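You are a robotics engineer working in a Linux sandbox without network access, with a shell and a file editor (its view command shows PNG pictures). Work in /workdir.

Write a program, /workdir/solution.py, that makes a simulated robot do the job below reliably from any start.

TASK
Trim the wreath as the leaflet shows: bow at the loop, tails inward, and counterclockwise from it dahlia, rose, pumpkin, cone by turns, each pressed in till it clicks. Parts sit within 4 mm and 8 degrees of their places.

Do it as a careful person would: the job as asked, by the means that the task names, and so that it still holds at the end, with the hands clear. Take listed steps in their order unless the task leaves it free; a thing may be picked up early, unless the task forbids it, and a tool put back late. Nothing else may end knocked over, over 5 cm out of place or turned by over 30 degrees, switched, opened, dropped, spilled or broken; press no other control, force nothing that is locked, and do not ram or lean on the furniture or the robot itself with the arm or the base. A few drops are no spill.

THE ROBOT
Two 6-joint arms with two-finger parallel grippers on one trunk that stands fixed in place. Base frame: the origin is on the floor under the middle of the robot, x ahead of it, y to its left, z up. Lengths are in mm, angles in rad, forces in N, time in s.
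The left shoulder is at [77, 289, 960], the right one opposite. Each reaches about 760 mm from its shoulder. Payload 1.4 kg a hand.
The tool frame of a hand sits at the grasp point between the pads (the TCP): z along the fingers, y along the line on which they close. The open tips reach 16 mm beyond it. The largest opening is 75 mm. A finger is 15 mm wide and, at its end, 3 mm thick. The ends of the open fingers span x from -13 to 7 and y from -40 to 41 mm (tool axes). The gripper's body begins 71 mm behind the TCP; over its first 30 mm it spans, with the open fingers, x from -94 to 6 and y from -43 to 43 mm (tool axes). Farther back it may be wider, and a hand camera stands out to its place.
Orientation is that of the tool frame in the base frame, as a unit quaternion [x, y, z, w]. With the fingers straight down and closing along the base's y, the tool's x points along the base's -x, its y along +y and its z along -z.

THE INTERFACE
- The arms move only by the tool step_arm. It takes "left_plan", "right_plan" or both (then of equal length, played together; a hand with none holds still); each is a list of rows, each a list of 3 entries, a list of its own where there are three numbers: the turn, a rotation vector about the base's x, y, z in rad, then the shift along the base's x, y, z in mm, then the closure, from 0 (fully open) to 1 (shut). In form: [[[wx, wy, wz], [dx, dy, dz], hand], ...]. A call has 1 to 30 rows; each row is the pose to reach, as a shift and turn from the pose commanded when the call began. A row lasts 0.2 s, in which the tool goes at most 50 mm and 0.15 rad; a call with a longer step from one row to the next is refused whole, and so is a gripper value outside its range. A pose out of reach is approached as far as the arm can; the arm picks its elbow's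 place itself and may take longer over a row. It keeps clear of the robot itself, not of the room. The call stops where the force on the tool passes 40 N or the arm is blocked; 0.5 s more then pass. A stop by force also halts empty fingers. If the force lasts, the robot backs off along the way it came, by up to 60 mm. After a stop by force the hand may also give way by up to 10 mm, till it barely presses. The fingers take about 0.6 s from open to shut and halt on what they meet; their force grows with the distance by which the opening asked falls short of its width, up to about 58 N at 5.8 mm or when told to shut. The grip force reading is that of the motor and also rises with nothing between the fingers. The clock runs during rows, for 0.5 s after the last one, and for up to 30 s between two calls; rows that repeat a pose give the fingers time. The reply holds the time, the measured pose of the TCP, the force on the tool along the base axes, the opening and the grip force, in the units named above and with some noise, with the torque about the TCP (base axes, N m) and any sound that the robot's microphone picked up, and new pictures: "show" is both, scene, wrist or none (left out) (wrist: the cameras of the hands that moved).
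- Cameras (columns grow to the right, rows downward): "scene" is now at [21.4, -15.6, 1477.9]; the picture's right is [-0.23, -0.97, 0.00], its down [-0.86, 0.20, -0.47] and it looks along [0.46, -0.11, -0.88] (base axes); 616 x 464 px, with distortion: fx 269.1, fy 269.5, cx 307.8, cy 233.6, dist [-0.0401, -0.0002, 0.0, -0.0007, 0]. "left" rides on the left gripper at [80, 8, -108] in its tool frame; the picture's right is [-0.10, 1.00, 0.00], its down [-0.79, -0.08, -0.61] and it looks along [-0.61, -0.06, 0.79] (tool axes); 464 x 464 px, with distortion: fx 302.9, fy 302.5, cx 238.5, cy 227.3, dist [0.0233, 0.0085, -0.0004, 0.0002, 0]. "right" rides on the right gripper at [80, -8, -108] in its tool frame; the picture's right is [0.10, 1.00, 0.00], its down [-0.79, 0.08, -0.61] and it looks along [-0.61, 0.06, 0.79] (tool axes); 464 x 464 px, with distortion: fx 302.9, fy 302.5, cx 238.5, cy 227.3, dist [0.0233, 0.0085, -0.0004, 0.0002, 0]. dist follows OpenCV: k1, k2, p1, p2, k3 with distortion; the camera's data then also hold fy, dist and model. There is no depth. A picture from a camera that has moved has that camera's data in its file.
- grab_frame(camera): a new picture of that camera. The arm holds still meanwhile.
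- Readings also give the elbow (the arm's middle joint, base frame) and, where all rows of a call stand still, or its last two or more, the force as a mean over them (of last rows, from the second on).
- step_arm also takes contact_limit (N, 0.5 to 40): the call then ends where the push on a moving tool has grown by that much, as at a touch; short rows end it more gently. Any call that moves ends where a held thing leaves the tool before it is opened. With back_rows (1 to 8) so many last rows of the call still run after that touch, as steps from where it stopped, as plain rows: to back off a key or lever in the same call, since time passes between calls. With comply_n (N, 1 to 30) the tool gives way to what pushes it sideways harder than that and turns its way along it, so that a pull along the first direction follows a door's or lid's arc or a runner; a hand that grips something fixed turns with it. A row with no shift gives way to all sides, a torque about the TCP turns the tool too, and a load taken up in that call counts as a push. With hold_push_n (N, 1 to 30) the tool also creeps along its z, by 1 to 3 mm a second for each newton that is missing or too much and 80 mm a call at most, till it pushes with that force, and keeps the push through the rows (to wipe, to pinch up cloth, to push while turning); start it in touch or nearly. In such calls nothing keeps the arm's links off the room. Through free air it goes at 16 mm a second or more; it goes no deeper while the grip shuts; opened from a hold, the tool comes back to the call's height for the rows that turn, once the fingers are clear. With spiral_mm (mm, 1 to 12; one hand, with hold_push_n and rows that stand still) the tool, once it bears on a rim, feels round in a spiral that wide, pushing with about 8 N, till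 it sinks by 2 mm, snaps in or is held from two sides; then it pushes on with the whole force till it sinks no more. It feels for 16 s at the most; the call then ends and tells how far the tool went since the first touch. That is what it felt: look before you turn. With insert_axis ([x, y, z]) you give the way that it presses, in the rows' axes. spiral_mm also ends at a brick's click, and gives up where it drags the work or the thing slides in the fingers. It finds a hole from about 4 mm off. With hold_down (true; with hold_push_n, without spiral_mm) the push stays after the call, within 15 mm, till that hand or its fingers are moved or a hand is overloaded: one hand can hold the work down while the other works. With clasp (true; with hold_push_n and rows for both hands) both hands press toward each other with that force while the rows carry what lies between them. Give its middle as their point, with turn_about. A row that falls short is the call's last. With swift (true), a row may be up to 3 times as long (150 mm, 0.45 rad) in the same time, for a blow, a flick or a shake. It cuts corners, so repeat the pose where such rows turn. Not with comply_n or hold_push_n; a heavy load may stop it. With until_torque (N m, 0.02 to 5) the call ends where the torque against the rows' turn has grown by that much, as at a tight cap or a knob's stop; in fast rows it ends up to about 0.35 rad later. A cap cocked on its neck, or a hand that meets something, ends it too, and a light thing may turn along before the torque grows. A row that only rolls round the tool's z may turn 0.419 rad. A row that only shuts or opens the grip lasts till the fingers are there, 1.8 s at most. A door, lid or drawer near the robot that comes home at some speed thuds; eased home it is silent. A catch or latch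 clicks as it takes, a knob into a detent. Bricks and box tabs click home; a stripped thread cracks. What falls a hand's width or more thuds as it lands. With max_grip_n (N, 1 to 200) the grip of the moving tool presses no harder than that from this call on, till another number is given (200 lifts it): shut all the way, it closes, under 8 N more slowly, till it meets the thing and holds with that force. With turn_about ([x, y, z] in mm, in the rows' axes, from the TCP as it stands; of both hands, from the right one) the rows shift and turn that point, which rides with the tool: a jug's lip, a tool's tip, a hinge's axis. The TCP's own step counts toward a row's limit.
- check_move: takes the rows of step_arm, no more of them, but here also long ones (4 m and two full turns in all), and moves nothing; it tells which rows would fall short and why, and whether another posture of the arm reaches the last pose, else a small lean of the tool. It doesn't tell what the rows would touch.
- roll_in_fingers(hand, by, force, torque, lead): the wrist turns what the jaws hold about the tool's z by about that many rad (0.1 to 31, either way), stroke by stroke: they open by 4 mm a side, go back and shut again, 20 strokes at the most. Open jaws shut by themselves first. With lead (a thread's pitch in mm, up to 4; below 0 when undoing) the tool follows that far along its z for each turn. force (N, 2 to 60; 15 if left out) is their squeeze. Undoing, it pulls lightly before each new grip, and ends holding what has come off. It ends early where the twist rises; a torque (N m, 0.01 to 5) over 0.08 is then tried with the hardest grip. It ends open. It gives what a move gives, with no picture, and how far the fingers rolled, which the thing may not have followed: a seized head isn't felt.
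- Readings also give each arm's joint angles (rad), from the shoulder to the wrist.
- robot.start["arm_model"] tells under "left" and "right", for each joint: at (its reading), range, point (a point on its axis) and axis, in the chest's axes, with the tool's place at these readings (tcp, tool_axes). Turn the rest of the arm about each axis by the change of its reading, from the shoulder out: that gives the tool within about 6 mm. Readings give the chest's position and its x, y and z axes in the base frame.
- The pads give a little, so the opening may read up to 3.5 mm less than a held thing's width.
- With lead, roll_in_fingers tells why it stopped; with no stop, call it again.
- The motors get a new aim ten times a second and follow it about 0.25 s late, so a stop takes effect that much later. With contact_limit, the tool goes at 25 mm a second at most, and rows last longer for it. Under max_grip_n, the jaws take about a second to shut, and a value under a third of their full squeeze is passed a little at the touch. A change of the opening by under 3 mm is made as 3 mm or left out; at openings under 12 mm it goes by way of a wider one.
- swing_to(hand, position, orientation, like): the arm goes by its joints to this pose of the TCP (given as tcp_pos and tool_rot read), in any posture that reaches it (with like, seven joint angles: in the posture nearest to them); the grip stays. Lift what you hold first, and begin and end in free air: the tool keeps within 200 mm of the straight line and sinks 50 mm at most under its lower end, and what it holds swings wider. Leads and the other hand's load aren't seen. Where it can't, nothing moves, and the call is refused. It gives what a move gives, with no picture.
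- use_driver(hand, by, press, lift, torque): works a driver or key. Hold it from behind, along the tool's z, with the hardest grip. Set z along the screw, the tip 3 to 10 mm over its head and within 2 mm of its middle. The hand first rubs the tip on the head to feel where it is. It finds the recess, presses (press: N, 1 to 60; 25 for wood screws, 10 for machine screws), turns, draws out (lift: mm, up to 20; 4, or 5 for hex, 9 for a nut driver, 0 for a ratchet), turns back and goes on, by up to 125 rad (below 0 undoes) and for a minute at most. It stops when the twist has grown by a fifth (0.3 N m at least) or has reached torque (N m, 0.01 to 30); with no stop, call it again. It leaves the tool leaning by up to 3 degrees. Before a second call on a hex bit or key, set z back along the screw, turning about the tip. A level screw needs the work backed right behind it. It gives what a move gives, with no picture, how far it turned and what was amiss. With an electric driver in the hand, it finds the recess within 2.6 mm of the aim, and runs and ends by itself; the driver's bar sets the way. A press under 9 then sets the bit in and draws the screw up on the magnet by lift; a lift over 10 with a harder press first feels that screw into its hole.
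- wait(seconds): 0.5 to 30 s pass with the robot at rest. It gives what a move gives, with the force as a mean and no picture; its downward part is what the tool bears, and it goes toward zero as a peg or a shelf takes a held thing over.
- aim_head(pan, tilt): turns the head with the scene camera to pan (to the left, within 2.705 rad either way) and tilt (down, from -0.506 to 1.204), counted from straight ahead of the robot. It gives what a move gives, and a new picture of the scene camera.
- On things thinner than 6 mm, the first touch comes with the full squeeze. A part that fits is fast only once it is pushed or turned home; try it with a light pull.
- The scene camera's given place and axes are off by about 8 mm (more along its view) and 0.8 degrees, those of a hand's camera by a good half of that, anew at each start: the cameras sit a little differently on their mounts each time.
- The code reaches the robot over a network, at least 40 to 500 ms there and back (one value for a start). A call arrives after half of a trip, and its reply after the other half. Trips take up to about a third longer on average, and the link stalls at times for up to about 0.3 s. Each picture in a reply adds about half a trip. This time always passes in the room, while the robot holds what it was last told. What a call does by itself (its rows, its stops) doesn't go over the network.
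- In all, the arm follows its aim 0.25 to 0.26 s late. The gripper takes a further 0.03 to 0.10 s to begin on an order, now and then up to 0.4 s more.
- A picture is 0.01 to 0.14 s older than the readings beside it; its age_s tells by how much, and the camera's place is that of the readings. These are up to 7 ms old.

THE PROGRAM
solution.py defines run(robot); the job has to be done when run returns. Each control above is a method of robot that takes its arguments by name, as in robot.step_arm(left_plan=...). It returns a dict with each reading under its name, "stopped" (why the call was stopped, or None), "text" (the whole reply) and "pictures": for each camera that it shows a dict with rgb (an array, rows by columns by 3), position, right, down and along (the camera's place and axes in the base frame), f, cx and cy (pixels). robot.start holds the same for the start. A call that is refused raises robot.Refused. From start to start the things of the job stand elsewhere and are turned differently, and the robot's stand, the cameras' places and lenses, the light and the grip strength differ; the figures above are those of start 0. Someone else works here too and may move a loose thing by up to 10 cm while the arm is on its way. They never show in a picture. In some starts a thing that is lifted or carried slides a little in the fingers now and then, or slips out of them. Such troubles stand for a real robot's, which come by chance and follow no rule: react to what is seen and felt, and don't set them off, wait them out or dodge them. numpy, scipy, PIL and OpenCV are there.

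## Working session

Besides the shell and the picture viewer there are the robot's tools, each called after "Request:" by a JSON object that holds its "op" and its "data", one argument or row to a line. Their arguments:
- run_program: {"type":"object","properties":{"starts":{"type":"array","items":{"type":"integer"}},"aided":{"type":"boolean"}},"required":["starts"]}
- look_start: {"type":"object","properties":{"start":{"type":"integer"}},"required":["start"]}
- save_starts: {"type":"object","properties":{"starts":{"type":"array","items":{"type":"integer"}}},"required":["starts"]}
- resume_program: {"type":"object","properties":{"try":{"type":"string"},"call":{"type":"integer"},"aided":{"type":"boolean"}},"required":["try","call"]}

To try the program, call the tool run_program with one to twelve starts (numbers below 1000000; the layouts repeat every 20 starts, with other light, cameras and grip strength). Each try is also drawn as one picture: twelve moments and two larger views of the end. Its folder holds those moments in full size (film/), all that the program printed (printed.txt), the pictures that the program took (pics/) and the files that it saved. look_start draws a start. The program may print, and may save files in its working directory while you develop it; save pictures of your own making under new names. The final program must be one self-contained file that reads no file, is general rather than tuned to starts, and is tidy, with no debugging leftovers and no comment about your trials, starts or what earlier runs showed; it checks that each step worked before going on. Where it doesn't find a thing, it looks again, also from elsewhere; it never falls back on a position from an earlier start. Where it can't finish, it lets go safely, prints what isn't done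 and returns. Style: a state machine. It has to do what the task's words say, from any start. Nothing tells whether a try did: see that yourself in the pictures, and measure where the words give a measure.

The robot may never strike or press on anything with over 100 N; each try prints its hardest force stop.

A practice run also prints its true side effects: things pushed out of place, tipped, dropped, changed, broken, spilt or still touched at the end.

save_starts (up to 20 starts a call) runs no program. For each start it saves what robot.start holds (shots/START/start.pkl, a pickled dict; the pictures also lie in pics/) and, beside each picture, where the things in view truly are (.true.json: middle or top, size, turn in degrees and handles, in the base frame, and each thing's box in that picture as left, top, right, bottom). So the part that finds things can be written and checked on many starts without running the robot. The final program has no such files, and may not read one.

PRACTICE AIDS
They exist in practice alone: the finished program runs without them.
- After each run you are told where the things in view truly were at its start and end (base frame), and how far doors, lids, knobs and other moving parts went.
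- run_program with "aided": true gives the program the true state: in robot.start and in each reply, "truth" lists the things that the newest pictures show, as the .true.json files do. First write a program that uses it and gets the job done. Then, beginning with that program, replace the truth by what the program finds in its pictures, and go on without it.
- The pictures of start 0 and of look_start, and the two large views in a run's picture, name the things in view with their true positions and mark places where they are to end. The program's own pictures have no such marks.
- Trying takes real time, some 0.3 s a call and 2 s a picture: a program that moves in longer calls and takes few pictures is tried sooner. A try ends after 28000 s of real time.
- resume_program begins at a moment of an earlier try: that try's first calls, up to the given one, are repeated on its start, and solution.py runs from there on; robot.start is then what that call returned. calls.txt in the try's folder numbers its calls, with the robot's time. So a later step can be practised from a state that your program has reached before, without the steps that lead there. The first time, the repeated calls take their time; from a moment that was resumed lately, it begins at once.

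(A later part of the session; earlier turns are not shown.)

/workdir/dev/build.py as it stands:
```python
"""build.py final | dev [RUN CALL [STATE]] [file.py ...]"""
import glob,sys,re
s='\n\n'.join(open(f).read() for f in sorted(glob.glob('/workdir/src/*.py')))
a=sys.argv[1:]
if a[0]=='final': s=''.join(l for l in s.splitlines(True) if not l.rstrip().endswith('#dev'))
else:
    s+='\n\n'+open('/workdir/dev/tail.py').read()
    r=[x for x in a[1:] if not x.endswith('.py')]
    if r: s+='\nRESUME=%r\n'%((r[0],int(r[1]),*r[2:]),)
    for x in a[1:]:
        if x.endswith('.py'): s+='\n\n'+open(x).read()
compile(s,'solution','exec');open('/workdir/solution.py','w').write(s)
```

```bash
cd /workdir
rm -f STOP; python3 dev/build.py dev && python3 -m py_compile solution.py && wc -l solution.py && cat dev/tail.py && free -m && df -h /workdir | tail -1
```

```text
2465 solution.py
import resource,sys,pickle,os,time,traceback,io
np.set_printoptions(precision=1,suppress=True,linewidth=200)
class Logged:
    def __init__(s,robot):
        s.robot=robot;s.start=robot.start;s.Refused=robot.Refused;s.n=0;s.f=open('dev.txt','w');s.p=open('log.pk','wb');s.keep('start',{},robot.start);s.clock=0;s.truth=robot.start.get('truth')
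    def keep(s,name,k,r):
        r=dict(r);r['pictures']={c:{**p,'rgb':cv2.imencode('.png',np.ascontiguousarray(p['rgb']))[1]} for c,p in (r.get('pictures') or {}).items()}
        pickle.dump((name,k,r),s.p);s.p.flush()
    def say(s,*a): print(*a,file=s.f,flush=True)
    def __getattr__(s,name):
        def f(**k):
            r=getattr(s.robot,name)(**k);s.n+=1;s.keep(name,k,r);s.clock=r.get('clock',s.clock);s.truth=r.get('truth',s.truth)
            extra=[l for l in r['text'].split('\n') if l and not l.startswith(('left_','right_','chest','head','clock','stops so','right joints','left joints'))]
            h=None if name!='step_arm' else 'left' if 'left_plan' in k else 'right'
            if h: s.say('   #%d'%(s.n+OFFSET),h[0],{a:b for a,b in k.items() if 'plan' not in a} or '',len(k[h+'_plan']),np.array(k[h+'_plan'][-1][1]),'->',np.array(r[h+'_tcp_pos']),'F',np.array(r[h+'_wrist_force']),'w',r[h+'_width'],r[h+'_grasp_force'],'t',r.get('clock'),extra or '')
            else: s.say('   #%d'%(s.n+OFFSET),name,k)
            return r
        return f
def note(*a): LOG.say(*[('%.2f'%x if isinstance(x,float) else x) for x in a])
def checkpoint(job,state):
    if os.path.exists('/workdir/STOP') or os.path.exists('STOP'): raise KeyboardInterrupt
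    note('==',state.__name__,'#%d'%(LOG.n+OFFSET),'t',LOG.clock,'cpu %.0f'%time.process_time(),'mb',resource.getrusage(0).ru_maxrss>>10,time.strftime('%H:%M:%S'))
    if state.__name__ in KEEP:
        robot,job.body.robot=job.body.robot,None;job.body.reading.pop('pictures',None)
        class P(pickle.Pickler):
            def persistent_id(s,o): return o.name if isinstance(o,Kind) else 'class '+o.__name__ if isinstance(o,type) and globals().get(o.__name__) is o and o.__module__==Job.__module__ else None
        P(open('state%d.pk'%(LOG.n+OFFSET),'wb')).dump((job,state.__name__));job.body.robot=robot
def restore(path):
    class U(pickle.Unpickler):
        def persistent_load(s,i): return globals()[i[6:]] if i.startswith('class ') else next(k for k in KINDS if k.name==i)
    return U(open(path,'rb')).load()
KEEP=('choose','examine','pick','inspect','hand_over','insert','press_home')
RESUME=None;OFFSET=0;EXPERIMENT=None
def run(robot):
    global LOG,OFFSET
    LOG=Logged(robot)
    try:
        if RESUME:
            OFFSET=RESUME[1];job,state=restore('/workdir/runs/%s/state%d.pk'%RESUME[:2]);job.body.robot=LOG
            fresh=Job.__new__(Job);fresh.body=job.body
            if len(RESUME)>2: state=RESUME[2]
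            if 'upgrade' in globals(): upgrade(job)
        else: job,state=Job(LOG),'survey'
        if EXPERIMENT: EXPERIMENT(job)
        else: job.run(getattr(job,state))
    except KeyboardInterrupt: print('dev stop')
    except Exception:
        LOG.say(traceback.format_exc());print('CRASH',traceback.format_exc()[-600:])
def _pickler(f):
    class P(pickle.Pickler):
        def persistent_id(s,o): return o.name if isinstance(o,Kind) else 'class '+o.__name__ if isinstance(o,type) and globals().get(o.__name__) is o and o.__module__==Job.__module__ else None
    return P(f)
_look,_sight,_seek=Body.look,Sight.__init__,seek_part
def _look2(s,hand):
    v=_look(s,hand);v.call=LOG.n;return v
def _sight2(s,view,*a,**k):
    _sight(s,view,*a,**k);s.args=(view,a,k)
def overlay(part,sights,size=200,span=62):
    ims=[]
    for s in sights:
        c=s.project(part.middle-6*part.axis);k=size/(2*span*s.scale(part.middle)/1.2);sg=1 if s.view.camera=='scene' else -1
        M=np.array([[sg*k,0,size/2-sg*k*c[0]],[0,sg*k,size/2-sg*k*c[1]]])
        im=cv2.warpAffine((255*np.clip(s.image[...,::-1]/1.3,0,1)**.7).astype(np.uint8),M,(size,size),flags=cv2.INTER_CUBIC)
        try:
            for p in s.project(outline(part,s)[0])@M[:,:2].T+M[:,2]: cv2.circle(im,(int(p[0]*8),int(p[1]*8)),5,(255,255,0),-1,cv2.LINE_AA,3)
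        except Exception: pass
        ims.append(im)
    return np.hstack(ims)
def truth_near(kind,point):
    T=[t for t in LOG.truth or [] if kind.name in t['name']]
    t=min(T,key=lambda t:norm(np.array(t['centre'])-point),default=None)
    return t and (t['centre'],t['tilt'],t['yaw'])
def seek_part(kind,sights,*a,**k):
    fit,score=_seek(kind,sights,*a,**k)
    if isinstance(LOG,Logged):
        import copy
        os.makedirs('fits',exist_ok=True);name='fits/%04d_%d'%(LOG.n+OFFSET,len([f for f in os.listdir('fits') if f.startswith('%04d'%(LOG.n+OFFSET)) and f.endswith('pk')]));S=[]
        for s in sights: v=copy.copy(s.args[0]);v.rgb=None;S.append((v,*s.args[1:]))
        _pickler(open(name+'.pk','wb')).dump((kind,S,a,k,fit,score,LOG.truth));cv2.imwrite(name+'.png',overlay(fit.part,sights))
    return fit,score
Body.look,Sight.__init__=_look2,_sight2
               total        used        free      shared  buff/cache   available
Mem:            3984         365        3400          13         456        3619
Swap:              0           0           0
/dev/vda        252G  5.2G   76G   7% /
```

```bash
cd /workdir && cat src/a_head.py src/d_body.py src/m_insert.py
```

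```text
"""Trims the fall wreath: dahlias, roses, pumpkins, cones and last the bow.

Lengths are in mm and angles in rad unless a name or a call of rad() says otherwise.
"""
import functools
import itertools
import re
from dataclasses import dataclass

import cv2
import numpy as np
from scipy import ndimage
from scipy.spatial import ConvexHull
from scipy.spatial.transform import Rotation

rad = np.radians
UP = np.array([0.0, 0.0, 1.0])
TABLE_Z = 740.0
BOARD_Z = 758.0
HANDS = {"left": 1, "right": -1}
OTHER = {"left": "right", "right": "left"}


# ---------------------------------------------------------------- geometry

def norm(v):
    return np.linalg.norm(v, axis=-1)


def unit(v):
    v = np.asarray(v, float)
    return v / np.maximum(norm(v), 1e-9)[..., None]


def angle_between(a, b):
    return np.arccos(np.clip((unit(a) * unit(b)).sum(-1), -1, 1))


def turn(vector):
    return Rotation.from_rotvec(vector).as_matrix()


def turn_vector(matrix):
    return Rotation.from_matrix(matrix).as_rotvec()


def axis_turn(axis, angle):
    """Rotation matrices about the x (0), y (1) or z (2) axis, one for each angle."""
    angle = np.asarray(angle, float)
    i, j = (axis + 1) % 3, (axis + 2) % 3
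    out = np.zeros(angle.shape + (3, 3))
    out[..., axis, axis] = 1
    out[..., i, i] = out[..., j, j] = np.cos(angle)
    out[..., j, i] = np.sin(angle)
    out[..., i, j] = -out[..., j, i]
    return out


def apply(rot, v):
    return (rot @ np.asarray(v, float)[..., None])[..., 0]


def frame(z, y):
    """The axes with this z and a y as near to the given one as can be."""
    z = unit(z)
    x = unit(np.cross(y, z))
    return np.stack([x, np.cross(z, x), np.broadcast_to(z, x.shape)], -1)


@dataclass
class Pose:
    """A place and its axes; both may carry leading dimensions for many poses at once."""
    pos: np.ndarray
    rot: np.ndarray

    def __matmul__(self, other):
        return Pose(self.pos + apply(self.rot, other.pos), self.rot @ other.rot)

    def __getitem__(self, index):
        return Pose(self.pos[index], self.rot[index])

    def inverse(self):
        back = np.swapaxes(self.rot, -1, -2)
        return Pose(-apply(back, self.pos), back)

    def place(self, points):
        """Points of this frame, in the frame around it."""
        points = np.asarray(points, float)
        if points.ndim == 1:
            return self.pos + self.rot @ points
        return points @ np.swapaxes(self.rot, -1, -2) + self.pos[..., None, :]

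    def local(self, points):
        return self.inverse().place(points)

    def shifted(self, shift):
        pos = self.pos + shift
        return Pose(pos, np.broadcast_to(self.rot, pos.shape[:-1] + (3, 3)))

    def nudged(self, step):
        """Turned about its own origin by step[:3] and shifted by step[3:]."""
        return Pose(self.pos + step[3:], turn(step[:3]) @ self.rot)

    def towards(self, other, shares):
        shares = np.asarray(shares, float)[:, None]
        swing = turn_vector(other.rot @ self.rot.T)
        return Pose(self.pos + shares * (other.pos - self.pos), turn(shares * swing) @ self.rot)

    def gap(self, other):
        """Distance and angle to another pose."""
        return norm(other.pos - self.pos), norm(turn_vector(other.rot @ np.swapaxes(self.rot, -1, -2)))
# ---------------------------------------------------------------- moving the arms

MOST_ROWS = 30


class Setback(Exception):
    """A step hasn't worked."""


class Body:
    """Both arms, moved by their true poses as far as the calibration knows them."""

    def __init__(self, robot):
        self.robot = robot
        self.reading = dict(robot.start)
        self.clicks = 0
        self.play = dict.fromkeys(HANDS, 0.0)
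        self.closure = {hand: float(np.clip(1 - self.width(hand) / FULL_OPENING, 0, 1)) for hand in HANDS}
        self.models = {hand: ArmModel(hand, self.read(hand).inverse() @ given_pose(robot.start["pictures"][hand]))
                       for hand in HANDS}

    def read(self, hand):
        return Pose(np.array(self.reading[hand + "_tcp_pos"], float),
                    Rotation.from_quat(self.reading[hand + "_tool_rot"]).as_matrix())

    def width(self, hand):
        return float(self.reading[hand + "_width"])

    def force(self, hand):
        return np.array(self.reading[hand + "_wrist_force"], float)

    def q(self, hand):
        """The joint angles, with the play of the first joint taken out."""
        return inverse(hand, self.read(hand)) - np.eye(6)[0] * self.play[hand]

    def tool(self, hand):
        return self.models[hand].tool(self.q(hand))

    def call(self, control, **arguments):
        before = {hand: self.q(hand)[0] for hand in HANDS}
        try:
            reply = getattr(self.robot, control)(**arguments)
        except self.robot.Refused as refusal:
            raise Setback(f"the robot refused {control} ({refusal})") from refusal
        self.reading.update(reply)
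        self.clicks += bool(re.search(r"heard:.*(snap|click)", reply["text"]))
        for hand in HANDS:
            slack = self.play[hand] + self.q(hand)[0] - before[hand]
            self.play[hand] = np.clip(slack, -ArmModel.BASE_PLAY, ArmModel.BASE_PLAY)
        return reply

    def look(self, hand):
        """A picture of a hand's camera, taken once the arm has stopped creeping."""
        for attempt in range(5):
            before = self.read(hand)
            self.call("wait", seconds=0.5)
            if before.gap(self.read(hand))[0] < 0.6:
                break
        view = View(hand, self.call("grab_frame", camera=hand)["pictures"][hand])
        view.q = self.q(hand)
        return self.repose(view)

    def repose(self, view):
        """Gives a hand's picture the camera pose of the present calibration."""
        model = self.models[view.camera]
        view.pose = model.tool(view.q) @ model.mount()
        return view

    def follow(self, hand, path, pace=1.0, rest=0, start=None):
        """Moves through a list of joint angles; tells why it was stopped, or None.

        The path counts from where the arm is, or, while it pushes, from the start it was aimed at.
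        """
        path = np.vstack([self.q(hand) if start is None else start, path])
        fine = np.concatenate([np.linspace(a, b, 40, endpoint=False) for a, b in zip(path, path[1:])] + [path[-1:]])
        poses = forward(hand, fine)[0]
        shift = norm(np.diff(poses.pos, axis=0)) / 44.0
        swing = norm(turn_vector(poses.rot[1:] @ np.swapaxes(poses.rot[:-1], 1, 2))) / 0.135
        rows = np.r_[0, np.cumsum(np.maximum(shift, swing) / pace + 1e-9)]
        marks = np.linspace(0, rows[-1], int(np.ceil(rows[-1])) + 1)[1:]
        stations = np.stack([np.interp(marks, rows, joint) for joint in fine.T], 1)
        stations = np.vstack([stations] + [stations[-1]] * rest)
        origin = path[0]
        for chunk in np.array_split(stations, -(-len(stations) // MOST_ROWS)):
            stopped = self.step(hand, origin, chunk)
            if stopped:
                return stopped
            origin = chunk[-1]
        return None

    def step(self, hand, origin, stations):
        """One call with these joint angles as its rows, counted from an origin; tells why it was stopped, or None."""
        aims, origin = forward(hand, stations)[0], forward(hand, origin)[0]
        turns, shifts = turn_vector(aims.rot @ origin.rot.T), aims.pos - origin.pos
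        plan = [[a, b, self.closure[hand]] for a, b in zip(turns.tolist(), shifts.tolist())]
        return self.call("step_arm", **{hand + "_plan": plan})["stopped"]

    def straight(self, hand, goal, pace):
        """Moves the tool along a line, as far as the arm reaches; tells why it was stopped, or None."""
        here = self.tool(hand)
        count = 1 + int(here.gap(goal)[0] / 25 + here.gap(goal)[1] / 0.15)
        path = self.models[hand].joints(here.towards(goal, np.arange(1, count + 1) / count))
        return self.follow(hand, np.clip(path, JOINT_LOW - 0.03, JOINT_HIGH + 0.03), pace)

    def settle(self, hand, goal, within=1.0, tries=4):
        """Corrects what the soft joints leave of a move; tells how far off the tool still is."""
        for attempt in range(tries):
            if self.tool(hand).gap(goal)[0] < within or self.straight(hand, goal, pace=0.3):
                break
        return self.tool(hand).gap(goal)[0]

    def grip(self, hand, opening):
        closure = float(np.clip(1 - opening / FULL_OPENING, 0, 1))
        if closure != self.closure[hand]:
            self.closure[hand] = closure
            self.step(hand, self.q(hand), np.array([self.q(hand)] * 2))
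        return self.width(hand)
# ---------------------------------------------------------------- putting a peg into its hole

MOST_LAG = 240.0


class Touch:
    """Brings a point of a tool down on a place and pushes there.

    The joints are soft: a push is made by aiming them beyond their place, and has to be taken back the same way.
    """

    def __init__(self, body, hand, point, rot, place):
        self.body, self.hand, self.point, self.rot, self.place = body, hand, point, rot, place
        self.aim = None

    def offset(self):
        return self.body.tool(self.hand).place(self.point) - self.place

    def joints(self, xy, height):
        return self.body.models[self.hand].joints(Pose(self.place + lift(xy, height) - self.rot @ self.point, self.rot))

    def go(self, *path, pace=0.25):
        """Takes back any push and moves on through these joint angles."""
        path = path if self.aim is None else (self.body.q(self.hand), *path)
        start, self.aim = self.aim, None
        if self.body.follow(self.hand, path, pace=pace, rest=1, start=start):
            raise Setback(f"the {self.hand} hand was stopped at the ring")

    def push(self, force, sink):
        """Aims so much lower and pushes down lightly."""
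        q, (*xy, height) = self.body.q(self.hand), self.offset()
        lower = q + self.joints(xy, height - sink) - self.joints(xy, height)
        aim = lower + force * joint_strain(self.hand, q, self.point, 0.0)
        stopped = self.body.follow(self.hand, [lower, aim], pace=0.12 + force / 100, rest=1, start=self.aim)
        self.aim = None if stopped else aim

    def stroke(self, force, slants):
        """A hard push with the least of these slants that the arm can give.

        It eases off within the same call, as a call that ends far from its aim counts as a blocked arm.
        """
        q = self.body.q(self.hand)
        start = q if self.aim is None else self.aim
        forces, slants = grid_of(force * np.linspace(1, 0.5, 11), slants)
        aims = q + np.array([f * joint_strain(self.hand, q, self.point, slant) for f, slant in zip(forces, slants)])
        lags, swings = forward(self.hand, q)[0].gap(forward(self.hand, aims)[0])
        centres, radii = arm_spheres(self.body.models[self.hand], aims, self.body.width(self.hand))
        clear = np.minimum((plate_distance(centres) - radii).min(1), own_arm_gap(self.hand, aims, centres, radii)) > -5
        best = np.r_[((lags < MOST_LAG) & (swings < 1.2) & (joint_room(aims) > -0.05) & clear)[:-1], True].argmax()
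        shares = np.r_[np.arange(1, 13) / 12, 1, 1, np.arange(9, -1, -1) / 10]
        stopped = self.body.step(self.hand, start, start + np.outer(shares, aims[best] - start))
        note("PRESS", forces[best], "slant", slants[best], "lag", lags[best], self.offset(), self.body.force(self.hand))  #dev
        self.aim = None if stopped else start

    def press(self, forces, slants, height):
        """Pushes harder and harder, then goes to a height; tells whether something clicked."""
        clicks, start = self.body.clicks, self.offset()
        for force in forces:
            self.stroke(force, slants)
            if self.body.clicks > clicks or self.aim is None or norm((self.offset() - start)[:2]) > 8:
                break
        self.go(self.joints(start[:2], height), pace=0.5)
        return self.body.clicks > clicks


class Insertion(Touch):
    """Feels for a hole with the peg of a held part, keeping a map of where the hole may still be."""
    STEP = 0.25
    CAPTURE = 1.1

    def __init__(self, body, hand, held, rot, hole):
        super().__init__(body, hand, held.pose.pos, rot, hole)
        self.touches = []
        self.places = square_grid(8.0, self.STEP)
        self.chances = sum(np.exp(-(norm(self.places) / width) ** 2 / 2) / width ** 3 for width in (1.3, 3.0))

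    @property
    def surface(self):
        return np.median(self.touches) if self.touches else 0.0

    def depth(self):
        return self.surface - self.offset()[2]

    def hover(self, xy):
        height = self.surface + (2.5 if self.touches else 3.5)
        rise = [self.joints(self.offset()[:2], self.surface + 8)] if self.depth() > -6 else []
        self.go(*rise, self.joints(xy, self.surface + 8), self.joints(xy, height))
        for attempt in range(3):
            if norm(self.offset()[:2] - xy) > 0.7 or self.offset()[2] > height + 2:
                self.go(self.joints(xy, height))

    def peck(self):
        """Sets the peg down where the hole most likely is; tells whether it went in."""
        likely = blur(self.chances, 0.9 / self.STEP)
        onward = unit((self.place - arm_base(self.hand))[:2])
        self.hover(self.places[np.unravel_index(likely.argmax(), likely.shape)] - 0.5 * onward)
        before = self.offset()
        self.push(3.0, sink=4.0 - self.depth())
        for force in (4.5, 6.0):
            if self.depth() < 6 and (self.depth() > 2.5 or self.body.force(self.hand)[2] < 2.3):
                note("  partly", self.offset(), self.body.force(self.hand))  #dev
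                self.push(force, sink=2.0)
        after = self.offset()
        note("PECK", before, after, "surface", self.surface, self.body.force(self.hand))  #dev
        if self.depth() > 5:
            return True
        self.touches.append(after[2])
        slide = after[:2] - before[:2]
        along = np.clip((self.places - before[:2]) @ slide / (slide @ slide + 1e-6), 0, 1)
        passed = norm(self.places - before[:2] - along[..., None] * slide)
        self.chances *= 1 - 0.85 * np.exp(-(passed / self.CAPTURE) ** 2 / 1.4)
        return False

    def lower(self, room):
        """Sinks the peg as far as the fingers have room."""
        self.go(self.joints(self.offset()[:2], max(-room, 0) - PEG_LENGTH - 1))

    def withdraw(self):
        self.go(*(self.joints(self.offset()[:2], height) for height in (10.0, 25.0)))
```

Request:
{"op": "run_program", "data": {
  "starts": [0,2,4,5,6,7,9,11,16,17],
  "aided": true
}}

```text
start 0: the program ran to its end; ended at 4184 s after 2188 calls; force stops 1, the hardest at 40 N; side effects: wr cone2 on the floor; picture: runs/024_start0/film.png
truly, at the start (base frame, mm): wreath ring middle [431.0, -80.0, 749.0], turned -90.0 degrees; dahlia pick middle [486.0, -563.0, 762.0], turned -58.0 degrees; rose pick middle [358.0, 236.0, 770.0], turned -90.0 degrees; pumpkin pick middle [435.0, -315.0, 776.0], turned -90.0 degrees; cone pick middle [276.0, 282.0, 759.0], turned -78.0 degrees; dahlia pick middle [506.0, 291.0, 762.0], turned -48.0 degrees; rose pick middle [518.0, 156.0, 770.0], turned -90.0 degrees; pumpkin pick middle [336.0, -483.0, 758.0], turned -30.0 degrees; cone pick middle [275.0, -315.0, 781.0], turned -90.0 degrees; dahlia pick middle [545.0, -470.0, 762.0], turned -161.0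 degrees; rose pick middle [438.0, 156.0, 770.0], turned -90.0 degrees; pumpkin pick middle [217.0, 149.0, 758.0], turned 118.0 degrees; cone pick middle [599.0, 241.0, 760.0], turned -53.0 degrees; dahlia pick middle [226.0, -475.0, 762.0], turned 166.0 degrees; rose pick middle [358.0, 156.0, 770.0], turned -90.0 degrees; pumpkin pick middle [561.0, -269.0, 762.0], turned 54.0 degrees
truly, at the end (base frame, mm): wreath ring middle [490.0, 206.0, 769.0], turned -74.0 degrees; dahlia pick middle [565.0, 306.0, 786.0], turned 88.0 degrees; rose pick middle [370.0, 263.0, 788.0], turned 122.0 degrees; pumpkin pick middle [411.0, 71.0, 794.0], turned 17.0 degrees; cone pick middle [584.0, 170.0, 799.0], turned -52.0 degrees; dahlia pick middle [384.0, 314.0, 786.0], turned 166.0 degrees; rose pick middle [390.0, 114.0, 788.0], turned -155.0 degrees; pumpkin pick middle [586.0, 119.0, 794.0], turned 156.0 degrees; cone pick middle [461.0, 83.0, 799.0], turned 178.0 degrees; dahlia pick middle [343.0, 139.0, 786.0], turned 4.0 degrees; rose pick middle [538.0, 107.0, 788.0], turned -32.0 degrees; pumpkin pick middle [478.0, 342.0, 794.0], turned 134.0 degrees; cone pick middle [-244.0, 122.0, 20.0], turned -106.0 degrees; dahlia pick middle [508.0, 65.0, 786.0], turned 30.0 degrees; rose pick middle [519.0, 308.0, 788.0], turned -127.0 degrees; pumpkin pick middle [332.0, 234.0, 794.0], turned -105.0 degrees
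the cone is blocked.
Setback: no cone is where one seemed to be.
Setback: the way to the cone is blocked.
Setback: no cone is where one seemed to be.
Setback: the left hand didn't get through.
Setback: the ring's holes aren't where they were.
Setback: no cone is where one seemed to be.
Setback: no cone is where one seemed to be.
Setback: no cone is where one seemed to be.
Setback: the cone is no longer there.
Setback: the way to the cone is blocked.
Setback: the way to the cone is blocked.
Setback: the ring's holes aren't where they were.
Setback: the ring's holes aren't where they were.
Setback: the ring's holes aren't where they were.
Setback: the ring's holes aren't where they were.
Setback: the ring's holes aren't where they were.
Setback: the ring's holes aren't where they were.
Setback: the ring's holes aren't where they were.
Setback: the ring's holes aren't where they were.
Setback: the ring's holes aren't where they were.
Setback: the ring's holes aren't where they were.
Setback: the ring's holes aren't where they were.
Setback: the ring's holes aren't where they were.
Setback: cannot reshape array of size 0 into shape (0,newaxis,3).
Setback: cannot reshape array of size 0 into shape (0,newaxis,3).
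Setback: cannot reshape array of size 0 into shape (0,newaxis,3).
Setback: cannot reshape array of size 0 into shape (0,newaxis,3).
Setback: cannot reshape array of size 0 into shape (0,newaxis,3).
Setback: cannot reshape array of size 0 into shape (0,newaxis,3).
Setback: the ring's holes aren't where they were.
Setback: the ring's holes aren't where they were.
Setback: the ring's holes aren't where they were.
Setback: the ring's holes aren't where they were.
Setback: the ring's holes aren't where they were.
Setback: the ring's holes aren't where they were.
Setback: the ring's holes aren't where they were.
Setback: the ring's holes aren't where they were.
Setback: the ring's holes aren't where they were.
Setback: the ring's holes aren't where they were.
Setback: the right hand didn't get to its rest.
Setback: the ring's holes aren't where they were.
Setback: the ring's holes aren't where they were.
Setback: the ring's holes aren't where they were.
Setback: the ring's holes aren't where they were.
Setback: the ring's holes aren't where they were.
Setback: the ring's holes aren't where they were.
Setback: the ring's holes aren't where they were.
Not done: the bow at hole 0 isn't in.
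Not done: the cone at hole 8 isn't in.
15 of 17 parts have clicked home.

start 2: the program ran to its end; ended at 1930 s after 1051 calls; force stops 0; side effects: none; picture: runs/024_start2/film.png
truly, at the start (base frame, mm): wreath ring middle [440.0, 11.0, 749.0], turned -96.0 degrees; dahlia pick middle [254.0, -413.0, 762.0], turned 8.0 degrees; rose pick middle [354.0, 388.0, 764.0], turned 46.0 degrees; pumpkin pick middle [464.0, -453.0, 758.0], turned 165.0 degrees; cone pick middle [239.0, 381.0, 762.0], turned -172.0 degrees; dahlia pick middle [436.0, 334.0, 768.0], turned -90.0 degrees; rose pick middle [504.0, 383.0, 764.0], turned 147.0 degrees; pumpkin pick middle [355.0, -215.0, 776.0], turned -90.0 degrees; cone pick middle [401.0, -466.0, 760.0], turned -31.0 degrees; pumpkin pick middle [275.0, 255.0, 776.0], turned -90.0 degrees; cone pick middle [561.0, 356.0, 760.0], turned 147.0 degrees; dahlia pick middle [267.0, -336.0, 762.0], turned -72.0 degrees; rose pick middle [358.0, 256.0, 770.0], turned -90.0 degrees; pumpkin pick middle [601.0, -262.0, 758.0], turned -98.0 degrees; cone pick middle [649.0, -330.0, 760.0], turned -10.0 degrees; ribbon bow middle [420.0, -341.0, 760.0], turned 106.0 degrees
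truly, at the end (base frame, mm): wreath ring middle [437.0, 12.0, 749.0], turned -96.0 degrees; dahlia pick middle [400.0, -128.0, 766.0], turned 178.0 degrees; rose pick middle [352.0, 110.0, 768.0], turned -149.0 degrees; pumpkin pick middle [301.0, 97.0, 774.0], turned -118.0 degrees; cone pick middle [511.0, -56.0, 779.0], turned -30.0 degrees; dahlia pick middle [378.0, 152.0, 766.0], turned 126.0 degrees; rose pick middle [307.0, -32.0, 768.0], turned 16.0 degrees; pumpkin pick middle [314.0, -84.0, 774.0], turned -73.0 degrees; cone pick middle [365.0, -92.0, 779.0], turned 66.0 degrees; dahlia pick middle [275.0, 5.0, 766.0], turned 29.0 degrees; rose pick middle [501.0, 101.0, 768.0], turned -59.0 degrees; pumpkin pick middle [476.0, 143.0, 774.0], turned -63.0 degrees; cone pick middle [427.0, 132.0, 779.0], turned -34.0 degrees; dahlia pick middle [546.0, 76.0, 766.0], turned -29.0 degrees; rose pick middle [446.0, -103.0, 768.0], turned -161.0 degrees; pumpkin pick middle [495.0, -104.0, 774.0], turned 96.0 degrees
Setback: the dahlia is no longer there.
17 of 17 parts have clicked home.

start 4: the program ran to its end; ended at 2095 s after 1150 calls; force stops 0; side effects: none; picture: runs/024_start4/film.png
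truly, at the start (base frame, mm): wreath ring middle [482.0, -26.0, 749.0], turned -82.0 degrees; rose pick middle [292.0, 362.0, 764.0], turned 111.0 degrees; pumpkin pick middle [275.0, -400.0, 758.0], turned 14.0 degrees; cone pick middle [482.0, 367.0, 760.0], turned 21.0 degrees; dahlia pick middle [486.0, 284.0, 768.0], turned -90.0 degrees; rose pick middle [581.0, 359.0, 764.0], turned -24.0 degrees; pumpkin pick middle [405.0, -265.0, 776.0], turned -90.0 degrees; cone pick middle [352.0, -415.0, 760.0], turned -111.0 degrees; rose pick middle [642.0, 252.0, 764.0], turned -29.0 degrees; pumpkin pick middle [325.0, 205.0, 776.0], turned -90.0 degrees; cone pick middle [565.0, 285.0, 781.0], turned -90.0 degrees; dahlia pick middle [375.0, -466.0, 762.0], turned 180.0 degrees; rose pick middle [408.0, 206.0, 770.0], turned -90.0 degrees; cone pick middle [485.0, -345.0, 781.0], turned -90.0 degrees; ribbon bow middle [476.0, -476.0, 760.0], turned 154.0 degrees; cream pumpkin slat middle [605.0, 613.0, 817.0], turned 0.0 degrees
truly, at the end (base frame, mm): wreath ring middle [479.0, -24.0, 749.0], turned -82.0 degrees; dahlia pick middle [748.0, -344.0, 762.0], turned -44.0 degrees; rose pick middle [515.0, -131.0, 768.0], turned -96.0 degrees; pumpkin pick middle [326.0, 26.0, 774.0], turned -177.0 degrees; cone pick middle [567.0, -73.0, 779.0], turned 15.0 degrees; dahlia pick middle [392.0, 98.0, 766.0], turned -36.0 degrees; rose pick middle [522.0, 75.0, 768.0], turned -111.0 degrees; pumpkin pick middle [382.0, -147.0, 774.0], turned -72.0 degrees; cone pick middle [440.0, 90.0, 779.0], turned -116.0 degrees; dahlia pick middle [324.0, -69.0, 766.0], turned 20.0 degrees; rose pick middle [373.0, 51.0, 768.0], turned -123.0 degrees; pumpkin pick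 middle [486.0, 112.0, 774.0], turned -60.0 degrees; cone pick middle [340.0, -23.0, 779.0], turned -144.0 degrees; dahlia pick middle [477.0, -169.0, 766.0], turned -102.0 degrees; rose pick middle [367.0, -101.0, 768.0], turned -153.0 degrees; pumpkin pick middle [562.0, -123.0, 774.0], turned 115.0 degrees
Setback: the dahlia is out of reach.
Setback: the dahlia is out of reach.
Setback: the dahlia is out of reach.
Setback: the dahlia is out of reach.
Setback: the dahlia is out of reach.
Setback: the dahlia is out of reach.
Setback: the dahlia is out of reach.
Setback: the dahlia is out of reach.
Setback: the dahlia is out of reach.
Setback: the dahlia is out of reach.
Setback: the dahlia is out of reach.
Setback: the dahlia is out of reach.
Setback: the dahlia is out of reach.
Setback: the dahlia is out of reach.
Setback: the dahlia is out of reach.
Setback: the rose has slipped out of the fingers.
Setback: no rose is where one seemed to be.
Not done: the dahlia at hole 1 isn't in.
16 of 17 parts have clicked home.

start 5: the program ran to its end; ended at 2050 s after 1117 calls; force stops 0; side effects: none; picture: runs/024_start5/film.png
truly, at the start (base frame, mm): wreath ring middle [481.0, 20.0, 749.0], turned -90.0 degrees; dahlia pick middle [330.0, -332.0, 762.0], turned 114.0 degrees; rose pick middle [408.0, 336.0, 770.0], turned -90.0 degrees; cone pick middle [272.0, 341.0, 762.0], turned -88.0 degrees; dahlia pick middle [360.0, 414.0, 762.0], turned -88.0 degrees; pumpkin pick middle [465.0, -444.0, 758.0], turned 98.0 degrees; cone pick middle [325.0, -215.0, 781.0], turned -90.0 degrees; dahlia pick middle [566.0, -296.0, 768.0], turned -90.0 degrees; rose pick middle [488.0, 256.0, 770.0], turned -90.0 degrees; pumpkin pick middle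 [271.0, 236.0, 762.0], turned -145.0 degrees; cone pick middle [687.0, 376.0, 759.0], turned 28.0 degrees; dahlia pick middle [358.0, -419.0, 762.0], turned 140.0 degrees; rose pick middle [583.0, 422.0, 764.0], turned -22.0 degrees; pumpkin pick middle [420.0, -416.0, 759.0], turned -125.0 degrees; cone pick middle [642.0, -197.0, 760.0], turned 126.0 degrees; ribbon bow middle [628.0, -402.0, 753.0], turned 2.0 degrees
truly, at the end (base frame, mm): wreath ring middle [475.0, 15.0, 749.0], turned -89.0 degrees; dahlia pick middle [316.0, -12.0, 766.0], turned -72.0 degrees; rose pick middle [529.0, 105.0, 768.0], turned -167.0 degrees; pumpkin pick middle [499.0, 150.0, 774.0], turned -118.0 degrees; cone pick middle [337.0, 34.0, 779.0], turned 147.0 degrees; dahlia pick middle [401.0, 148.0, 766.0], turned 126.0 degrees; rose pick middle [373.0, 104.0, 768.0], turned 65.0 degrees; pumpkin pick middle [545.0, -94.0, 774.0], turned 166.0 degrees; cone pick middle [414.0, -96.0, 779.0], turned 162.0 degrees; dahlia pick middle [576.0, 90.0, 766.0], turned -23.0 degrees; rose pick middle [497.0, -97.0, 768.0], turned -143.0 degrees; pumpkin pick middle [330.0, 84.0, 774.0], turned -99.0 degrees; cone pick middle [556.0, -44.0, 779.0], turned 71.0 degrees; dahlia pick middle [453.0, -128.0, 766.0], turned -164.0 degrees; rose pick middle [355.0, -43.0, 768.0], turned -88.0 degrees; pumpkin pick middle [363.0, -94.0, 774.0], turned 2.0 degrees
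Setback: no rose is where one seemed to be.
Setback: the way to the pumpkin is blocked.
Setback: the cone has slid in the fingers.
Setback: the cone has slid in the fingers.
Setback: the cone has slid in the fingers.
Setback: the cone has slid in the fingers.
Setback: the cone has slid in the fingers.
Setback: the fingers missed the cone.
Setback: the left hand didn't get through.
17 of 17 parts have clicked home.

start 6: the program ran to its end; ended at 2024 s after 1083 calls; force stops 0; side effects: none; picture: runs/024_start6/film.png
truly, at the start (base frame, mm): wreath ring middle [428.0, -5.0, 749.0], turned -90.0 degrees; dahlia pick middle [315.0, -380.0, 762.0], turned -55.0 degrees; rose pick middle [236.0, 207.0, 764.0], turned 172.0 degrees; pumpkin pick middle [529.0, -405.0, 758.0], turned 89.0 degrees; cone pick middle [277.0, 356.0, 760.0], turned 65.0 degrees; dahlia pick middle [505.0, 319.0, 762.0], turned -160.0 degrees; rose pick middle [684.0, 212.0, 764.0], turned 32.0 degrees; pumpkin pick middle [590.0, -263.0, 758.0], turned 135.0 degrees; cone pick middle [275.0, -265.0, 781.0], turned -90.0 degrees; dahlia pick middle [564.0, -332.0, 754.0], turned 98.0 degrees; rose pick middle [438.0, 206.0, 770.0], turned -90.0 degrees; pumpkin pick middle [389.0, 398.0, 758.0], turned 66.0 degrees; cone pick middle [587.0, 229.0, 760.0], turned -57.0 degrees; dahlia pick middle [222.0, -380.0, 762.0], turned -27.0 degrees; rose pick middle [358.0, 206.0, 770.0], turned -90.0 degrees; pumpkin pick middle [515.0, -265.0, 776.0], turned -90.0 degrees
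truly, at the end (base frame, mm): wreath ring middle [420.0, -6.0, 749.0], turned -87.0 degrees; dahlia pick middle [259.0, -40.0, 766.0], turned 156.0 degrees; rose pick middle [303.0, -73.0, 768.0], turned -139.0 degrees; pumpkin pick middle [495.0, -111.0, 774.0], turned 161.0 degrees; cone pick middle [503.0, -61.0, 779.0], turned 81.0 degrees; dahlia pick middle [342.0, 124.0, 766.0], turned 16.0 degrees; rose pick middle [317.0, 82.0, 768.0], turned -24.0 degrees; pumpkin pick middle [272.0, 56.0, 774.0], turned -179.0 degrees; cone pick middle [364.0, -120.0, 779.0], turned 160.0 degrees; dahlia pick middle [515.0, 74.0, 766.0], turned 114.0 degrees; rose pick middle [447.0, -116.0, 768.0], turned -127.0 degrees; pumpkin pick middle [438.0, 130.0, 774.0], turned 49.0 degrees; cone pick middle [282.0, 7.0, 779.0], turned 25.0 degrees; dahlia pick middle [406.0, -150.0, 766.0], turned -124.0 degrees; rose pick middle [471.0, 88.0, 768.0], turned -137.0 degrees; pumpkin pick middle [313.0, -120.0, 774.0], turned 7.0 degrees
Setback: the cone is no longer there.
17 of 17 parts have clicked home.

start 7: the program ran to its end; ended at 1965 s after 1036 calls; force stops 0; side effects: none; picture: runs/024_start7/film.png
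truly, at the start (base frame, mm): wreath ring middle [508.0, 75.0, 749.0], turned -90.0 degrees; dahlia pick middle [486.0, -315.0, 754.0], turned -126.0 degrees; rose pick middle [496.0, 464.0, 764.0], turned 158.0 degrees; pumpkin pick middle [510.0, -114.0, 758.0], turned 20.0 degrees; cone pick middle [357.0, 449.0, 761.0], turned 153.0 degrees; dahlia pick middle [707.0, 362.0, 762.0], turned 65.0 degrees; rose pick middle [737.0, 446.0, 764.0], turned 131.0 degrees; pumpkin pick middle [430.0, -321.0, 758.0], turned 54.0 degrees; cone pick middle [375.0, -165.0, 781.0], turned -90.0 degrees; dahlia pick middle [616.0, -246.0, 768.0], turned -90.0 degrees; rose pick middle [538.0, 306.0, 770.0], turned -90.0 degrees; pumpkin pick middle [375.0, 305.0, 776.0], turned -90.0 degrees; cone pick middle [615.0, 385.0, 781.0], turned -90.0 degrees; dahlia pick middle [376.0, -246.0, 768.0], turned -90.0 degrees; rose pick middle [458.0, 306.0, 770.0], turned -90.0 degrees; cone pick middle [744.0, -201.0, 762.0], turned -157.0 degrees
truly, at the end (base frame, mm): wreath ring middle [503.0, 70.0, 749.0], turned -89.0 degrees; dahlia pick middle [482.0, -73.0, 766.0], turned -163.0 degrees; rose pick middle [552.0, 162.0, 768.0], turned 79.0 degrees; pumpkin pick middle [573.0, -39.0, 774.0], turned -46.0 degrees; cone pick middle [365.0, 89.0, 779.0], turned -130.0 degrees; dahlia pick middle [429.0, 203.0, 766.0], turned 107.0 degrees; rose pick middle [404.0, 156.0, 768.0], turned 156.0 degrees; pumpkin pick middle [358.0, 139.0, 774.0], turned 166.0 degrees; cone pick middle [442.0, -41.0, 779.0], turned -73.0 degrees; dahlia pick middle [343.0, 45.0, 766.0], turned -4.0 degrees; rose pick middle [382.0, 8.0, 768.0], turned -161.0 degrees; pumpkin pick middle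 [527.0, 205.0, 774.0], turned 153.0 degrees; cone pick middle [479.0, 188.0, 779.0], turned -82.0 degrees; dahlia pick middle [603.0, 143.0, 766.0], turned -116.0 degrees; rose pick middle [525.0, -41.0, 768.0], turned -129.0 degrees; pumpkin pick middle [391.0, -39.0, 774.0], turned 108.0 degrees
Setback: no rose is where one seemed to be.
Setback: no rose is where one seemed to be.
Setback: no rose is where one seemed to be.
17 of 17 parts have clicked home.

start 9: the program ran to its end; ended at 2145 s after 1207 calls; force stops 0; side effects: none; picture: runs/024_start9/film.png
truly, at the start (base frame, mm): wreath ring middle [508.0, -20.0, 749.0], turned -92.0 degrees; dahlia pick middle [456.0, -346.0, 768.0], turned -90.0 degrees; rose pick middle [329.0, 198.0, 764.0], turned -11.0 degrees; cone pick middle [375.0, 285.0, 781.0], turned -90.0 degrees; dahlia pick middle [536.0, 284.0, 768.0], turned -90.0 degrees; rose pick middle [618.0, 206.0, 770.0], turned -90.0 degrees; pumpkin pick middle [516.0, -222.0, 759.0], turned -108.0 degrees; cone pick middle [387.0, -459.0, 760.0], turned 165.0 degrees; rose pick middle [445.0, 362.0, 764.0], turned 35.0 degrees; pumpkin pick middle [376.0, 366.0, 758.0], turned 58.0 degrees; cone pick middle [615.0, 285.0, 781.0], turned -90.0 degrees; dahlia pick middle [321.0, -350.0, 762.0], turned 82.0 degrees; rose pick middle [752.0, 221.0, 764.0], turned -97.0 degrees; pumpkin pick middle [690.0, -205.0, 758.0], turned 76.0 degrees; cone pick middle [536.0, -387.0, 768.0], turned 54.0 degrees; ribbon bow middle [580.0, -490.0, 760.0], turned -164.0 degrees
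truly, at the end (base frame, mm): wreath ring middle [505.0, -19.0, 749.0], turned -92.0 degrees; dahlia pick middle [610.0, 49.0, 766.0], turned -87.0 degrees; rose pick middle [382.0, -71.0, 768.0], turned -69.0 degrees; pumpkin pick middle [364.0, 57.0, 774.0], turned -106.0 degrees; cone pick middle [369.0, 6.0, 779.0], turned -122.0 degrees; dahlia pick middle [439.0, 115.0, 766.0], turned -160.0 degrees; rose pick middle [566.0, 70.0, 768.0], turned -116.0 degrees; pumpkin pick middle [570.0, -132.0, 774.0], turned 128.0 degrees; cone pick middle [488.0, 99.0, 779.0], turned -133.0 degrees; dahlia pick middle [345.0, -39.0, 766.0], turned -93.0 degrees; rose pick middle [414.0, 76.0, 768.0], turned -91.0 degrees; pumpkin pick middle [536.0, 114.0, 774.0], turned 86.0 degrees; cone pick middle [439.0, -127.0, 779.0], turned -119.0 degrees; dahlia pick middle [478.0, -159.0, 766.0], turned 24.0 degrees; rose pick middle [752.0, 221.0, 764.0], turned -97.0 degrees; pumpkin pick middle [388.0, -123.0, 774.0], turned 57.0 degrees
Setback: the rose is out of reach.
Setback: the rose is out of reach.
Setback: the rose is out of reach.
Setback: the rose is out of reach.
Setback: the rose is out of reach.
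Setback: the rose is out of reach.
Setback: the rose is out of reach.
Setback: the rose is out of reach.
Setback: the rose is out of reach.
Setback: the rose is out of reach.
Setback: the rose is out of reach.
Setback: the rose is out of reach.
Setback: the rose is out of reach.
Setback: the rose is out of reach.
Setback: the rose is out of reach.
Setback: the fingers missed the pumpkin.
Setback: the pumpkin didn't find its hole.
Setback: the pumpkin is stuck.
Setback: the ring's holes aren't where they were.
Setback: the ring's holes aren't where they were.
Setback: the ring's holes aren't where they were.
Setback: the ring's holes aren't where they were.
Not done: the rose at hole 14 isn't in.
16 of 17 parts have clicked home.

start 11: the program ran to its end; ended at 2199 s after 1062 calls; force stops 0; side effects: none; picture: runs/024_start11/film.png
truly, at the start (base frame, mm): wreath ring middle [431.0, 70.0, 749.0], turned -90.0 degrees; rose pick middle [358.0, 386.0, 770.0], turned -90.0 degrees; pumpkin pick middle [581.0, -160.0, 758.0], turned -132.0 degrees; cone pick middle [259.0, 486.0, 759.0], turned 44.0 degrees; dahlia pick middle [426.0, 439.0, 753.0], turned -20.0 degrees; rose pick middle [507.0, 433.0, 764.0], turned -28.0 degrees; pumpkin pick middle [355.0, -165.0, 776.0], turned -90.0 degrees; cone pick middle [294.0, -332.0, 760.0], turned 131.0 degrees; dahlia pick middle [516.0, -246.0, 768.0], turned -90.0 degrees; rose pick middle [224.0, 372.0, 764.0], turned 62.0 degrees; pumpkin pick middle [230.0, 303.0, 759.0], turned 24.0 degrees; cone pick middle [672.0, 396.0, 759.0], turned -29.0 degrees; dahlia pick middle [243.0, -218.0, 762.0], turned -33.0 degrees; rose pick middle [358.0, 306.0, 770.0], turned -90.0 degrees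; pumpkin pick middle [561.0, -210.0, 758.0], turned 92.0 degrees; cone pick middle [226.0, -145.0, 761.0], turned -121.0 degrees
truly, at the end (base frame, mm): wreath ring middle [424.0, 67.0, 749.0], turned -89.0 degrees; dahlia pick middle [263.0, 40.0, 766.0], turned 142.0 degrees; rose pick middle [445.0, -41.0, 768.0], turned -38.0 degrees; pumpkin pick middle [448.0, 202.0, 774.0], turned -118.0 degrees; cone pick middle [400.0, 185.0, 779.0], turned 132.0 degrees; dahlia pick middle [352.0, 198.0, 766.0], turned -120.0 degrees; rose pick middle [325.0, 152.0, 768.0], turned 145.0 degrees; pumpkin pick middle [314.0, -43.0, 774.0], turned -65.0 degrees; cone pick middle [364.0, -44.0, 779.0], turned 101.0 degrees; dahlia pick middle [526.0, 142.0, 766.0], turned -59.0 degrees; rose pick middle [473.0, 159.0, 768.0], turned 75.0 degrees; pumpkin pick middle [495.0, -42.0, 774.0], turned 62.0 degrees; cone pick middle [287.0, 85.0, 779.0], turned 47.0 degrees; dahlia pick middle [406.0, -76.0, 766.0], turned -89.0 degrees; rose pick middle [303.0, 3.0, 768.0], turned 163.0 degrees; pumpkin pick middle [279.0, 135.0, 774.0], turned 71.0 degrees
Setback: the rose has slid in the fingers.
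Setback: no rose is where one seemed to be.
Setback: no rose is where one seemed to be.
17 of 17 parts have clicked home.

start 16: the program ran to its end; ended at 2392 s after 1385 calls; force stops 0; side effects: none; picture: runs/024_start16/film.png
truly, at the start (base frame, mm): wreath ring middle [537.0, 66.0, 749.0], turned -93.0 degrees; dahlia pick middle [456.0, -246.0, 768.0], turned -90.0 degrees; rose pick middle [442.0, 471.0, 764.0], turned 45.0 degrees; pumpkin pick middle [717.0, -150.0, 758.0], turned 97.0 degrees; cone pick middle [302.0, 431.0, 761.0], turned 115.0 degrees; dahlia pick middle [756.0, 462.0, 762.0], turned 104.0 degrees; rose pick middle [695.0, 327.0, 764.0], turned 47.0 degrees; pumpkin pick middle [350.0, -357.0, 758.0], turned 130.0 degrees; cone pick middle [375.0, -165.0, 781.0], turned -90.0 degrees; dahlia pick middle [684.0, -265.0, 762.0], turned 94.0 degrees; rose pick middle [538.0, 306.0, 770.0], turned -90.0 degrees; pumpkin pick middle [533.0, 448.0, 758.0], turned -69.0 degrees; cone pick middle [615.0, 385.0, 781.0], turned -90.0 degrees; dahlia pick middle [376.0, -246.0, 768.0], turned -90.0 degrees; rose pick middle [458.0, 306.0, 770.0], turned -90.0 degrees; pumpkin pick middle [540.0, -395.0, 758.0], turned 102.0 degrees
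truly, at the end (base frame, mm): wreath ring middle [524.0, 60.0, 749.0], turned -93.0 degrees; dahlia pick middle [460.0, 194.0, 766.0], turned -138.0 degrees; rose pick middle [429.0, 156.0, 768.0], turned 28.0 degrees; pumpkin pick middle [407.0, -43.0, 774.0], turned -164.0 degrees; cone pick middle [388.0, 86.0, 779.0], turned -12.0 degrees; dahlia pick middle [756.0, 462.0, 762.0], turned 104.0 degrees; rose pick middle [580.0, 151.0, 768.0], turned 8.0 degrees; pumpkin pick middle [383.0, 137.0, 774.0], turned 172.0 degrees; cone pick middle [457.0, -48.0, 779.0], turned -81.0 degrees; dahlia pick middle [495.0, -80.0, 766.0], turned 80.0 degrees; rose pick middle [541.0, -53.0, 768.0], turned -124.0 degrees; pumpkin pick middle [556.0, 193.0, 774.0], turned 42.0 degrees; cone pick middle [507.0, 178.0, 779.0], turned -83.0 degrees; dahlia pick middle [363.0, 44.0, 766.0], turned 49.0 degrees; rose pick middle [400.0, 4.0, 768.0], turned 172.0 degrees; pumpkin pick middle [588.0, -53.0, 774.0], turned 142.0 degrees
Setback: the dahlia is out of reach.
Setback: the dahlia is out of reach.
Setback: the dahlia is out of reach.
Setback: the dahlia is out of reach.
Setback: the dahlia is out of reach.
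Setback: the dahlia is out of reach.
Setback: the dahlia is out of reach.
Setback: the dahlia is out of reach.
Setback: the dahlia is out of reach.
Setback: the dahlia is out of reach.
Setback: the dahlia is out of reach.
Setback: the dahlia is out of reach.
Setback: the dahlia is out of reach.
Setback: the dahlia is out of reach.
Setback: the dahlia is out of reach.
Setback: no rose is where one seemed to be.
Setback: no rose is where one seemed to be.
Setback: no rose is where one seemed to be.
Setback: the way to the pumpkin is blocked.
Setback: the pumpkin is stuck.
Setback: the right hand didn't get through.
Not done: the dahlia at hole 1 isn't in.
16 of 17 parts have clicked home.

start 17: the program ran to its end; ended at 1887 s after 1003 calls; force stops 0; side effects: none; picture: runs/024_start17/film.png
truly, at the start (base frame, mm): wreath ring middle [444.0, 20.0, 749.0], turned -94.0 degrees; dahlia pick middle [356.0, -296.0, 768.0], turned -90.0 degrees; rose pick middle [317.0, 407.0, 764.0], turned -17.0 degrees; pumpkin pick middle [580.0, -327.0, 762.0], turned -21.0 degrees; cone pick middle [235.0, 404.0, 759.0], turned 58.0 degrees; dahlia pick middle [436.0, 334.0, 768.0], turned -90.0 degrees; rose pick middle [509.0, 378.0, 764.0], turned -86.0 degrees; pumpkin pick middle [355.0, -215.0, 776.0], turned -90.0 degrees; cone pick middle [275.0, -215.0, 781.0], turned -90.0 degrees; dahlia pick middle [261.0, -422.0, 762.0], turned -73.0 degrees; rose pick middle [405.0, 412.0, 764.0], turned -25.0 degrees; pumpkin pick middle [242.0, 252.0, 770.0], turned 101.0 degrees; cone pick middle [586.0, 249.0, 760.0], turned -157.0 degrees; dahlia pick middle [232.0, -315.0, 762.0], turned -113.0 degrees; rose pick middle [696.0, 293.0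, 764.0], turned -10.0 degrees; pumpkin pick middle [594.0, -236.0, 758.0], turned -132.0 degrees
truly, at the end (base frame, mm): wreath ring middle [435.0, 23.0, 749.0], turned -92.0 degrees; dahlia pick middle [539.0, 91.0, 766.0], turned -110.0 degrees; rose pick middle [452.0, -89.0, 768.0], turned -115.0 degrees; pumpkin pick middle [294.0, 99.0, 774.0], turned -174.0 degrees; cone pick middle [417.0, 142.0, 779.0], turned 127.0 degrees; dahlia pick middle [370.0, 157.0, 766.0], turned -112.0 degrees; rose pick middle [308.0, -34.0, 768.0], turned 128.0 degrees; pumpkin pick middle [318.0, -81.0, 774.0], turned -1.0 degrees; cone pick middle [369.0, -85.0, 779.0], turned -55.0 degrees; dahlia pick middle [272.0, 5.0, 766.0], turned 138.0 degrees; rose pick middle [342.0, 114.0, 768.0], turned 175.0 degrees; pumpkin pick middle [466.0, 156.0, 774.0], turned -39.0 degrees; cone pick middle [299.0, 49.0, 779.0], turned 127.0 degrees; dahlia pick middle [406.0, -119.0, 766.0], turned -168.0 degrees; rose pick middle [493.0, 115.0, 768.0], turned -52.0 degrees; pumpkin pick middle [499.0, -89.0, 774.0], turned 144.0 degrees
Setback: the dahlia didn't find its hole.
Setback: the cone is no longer there.
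17 of 17 parts have clicked home.
```

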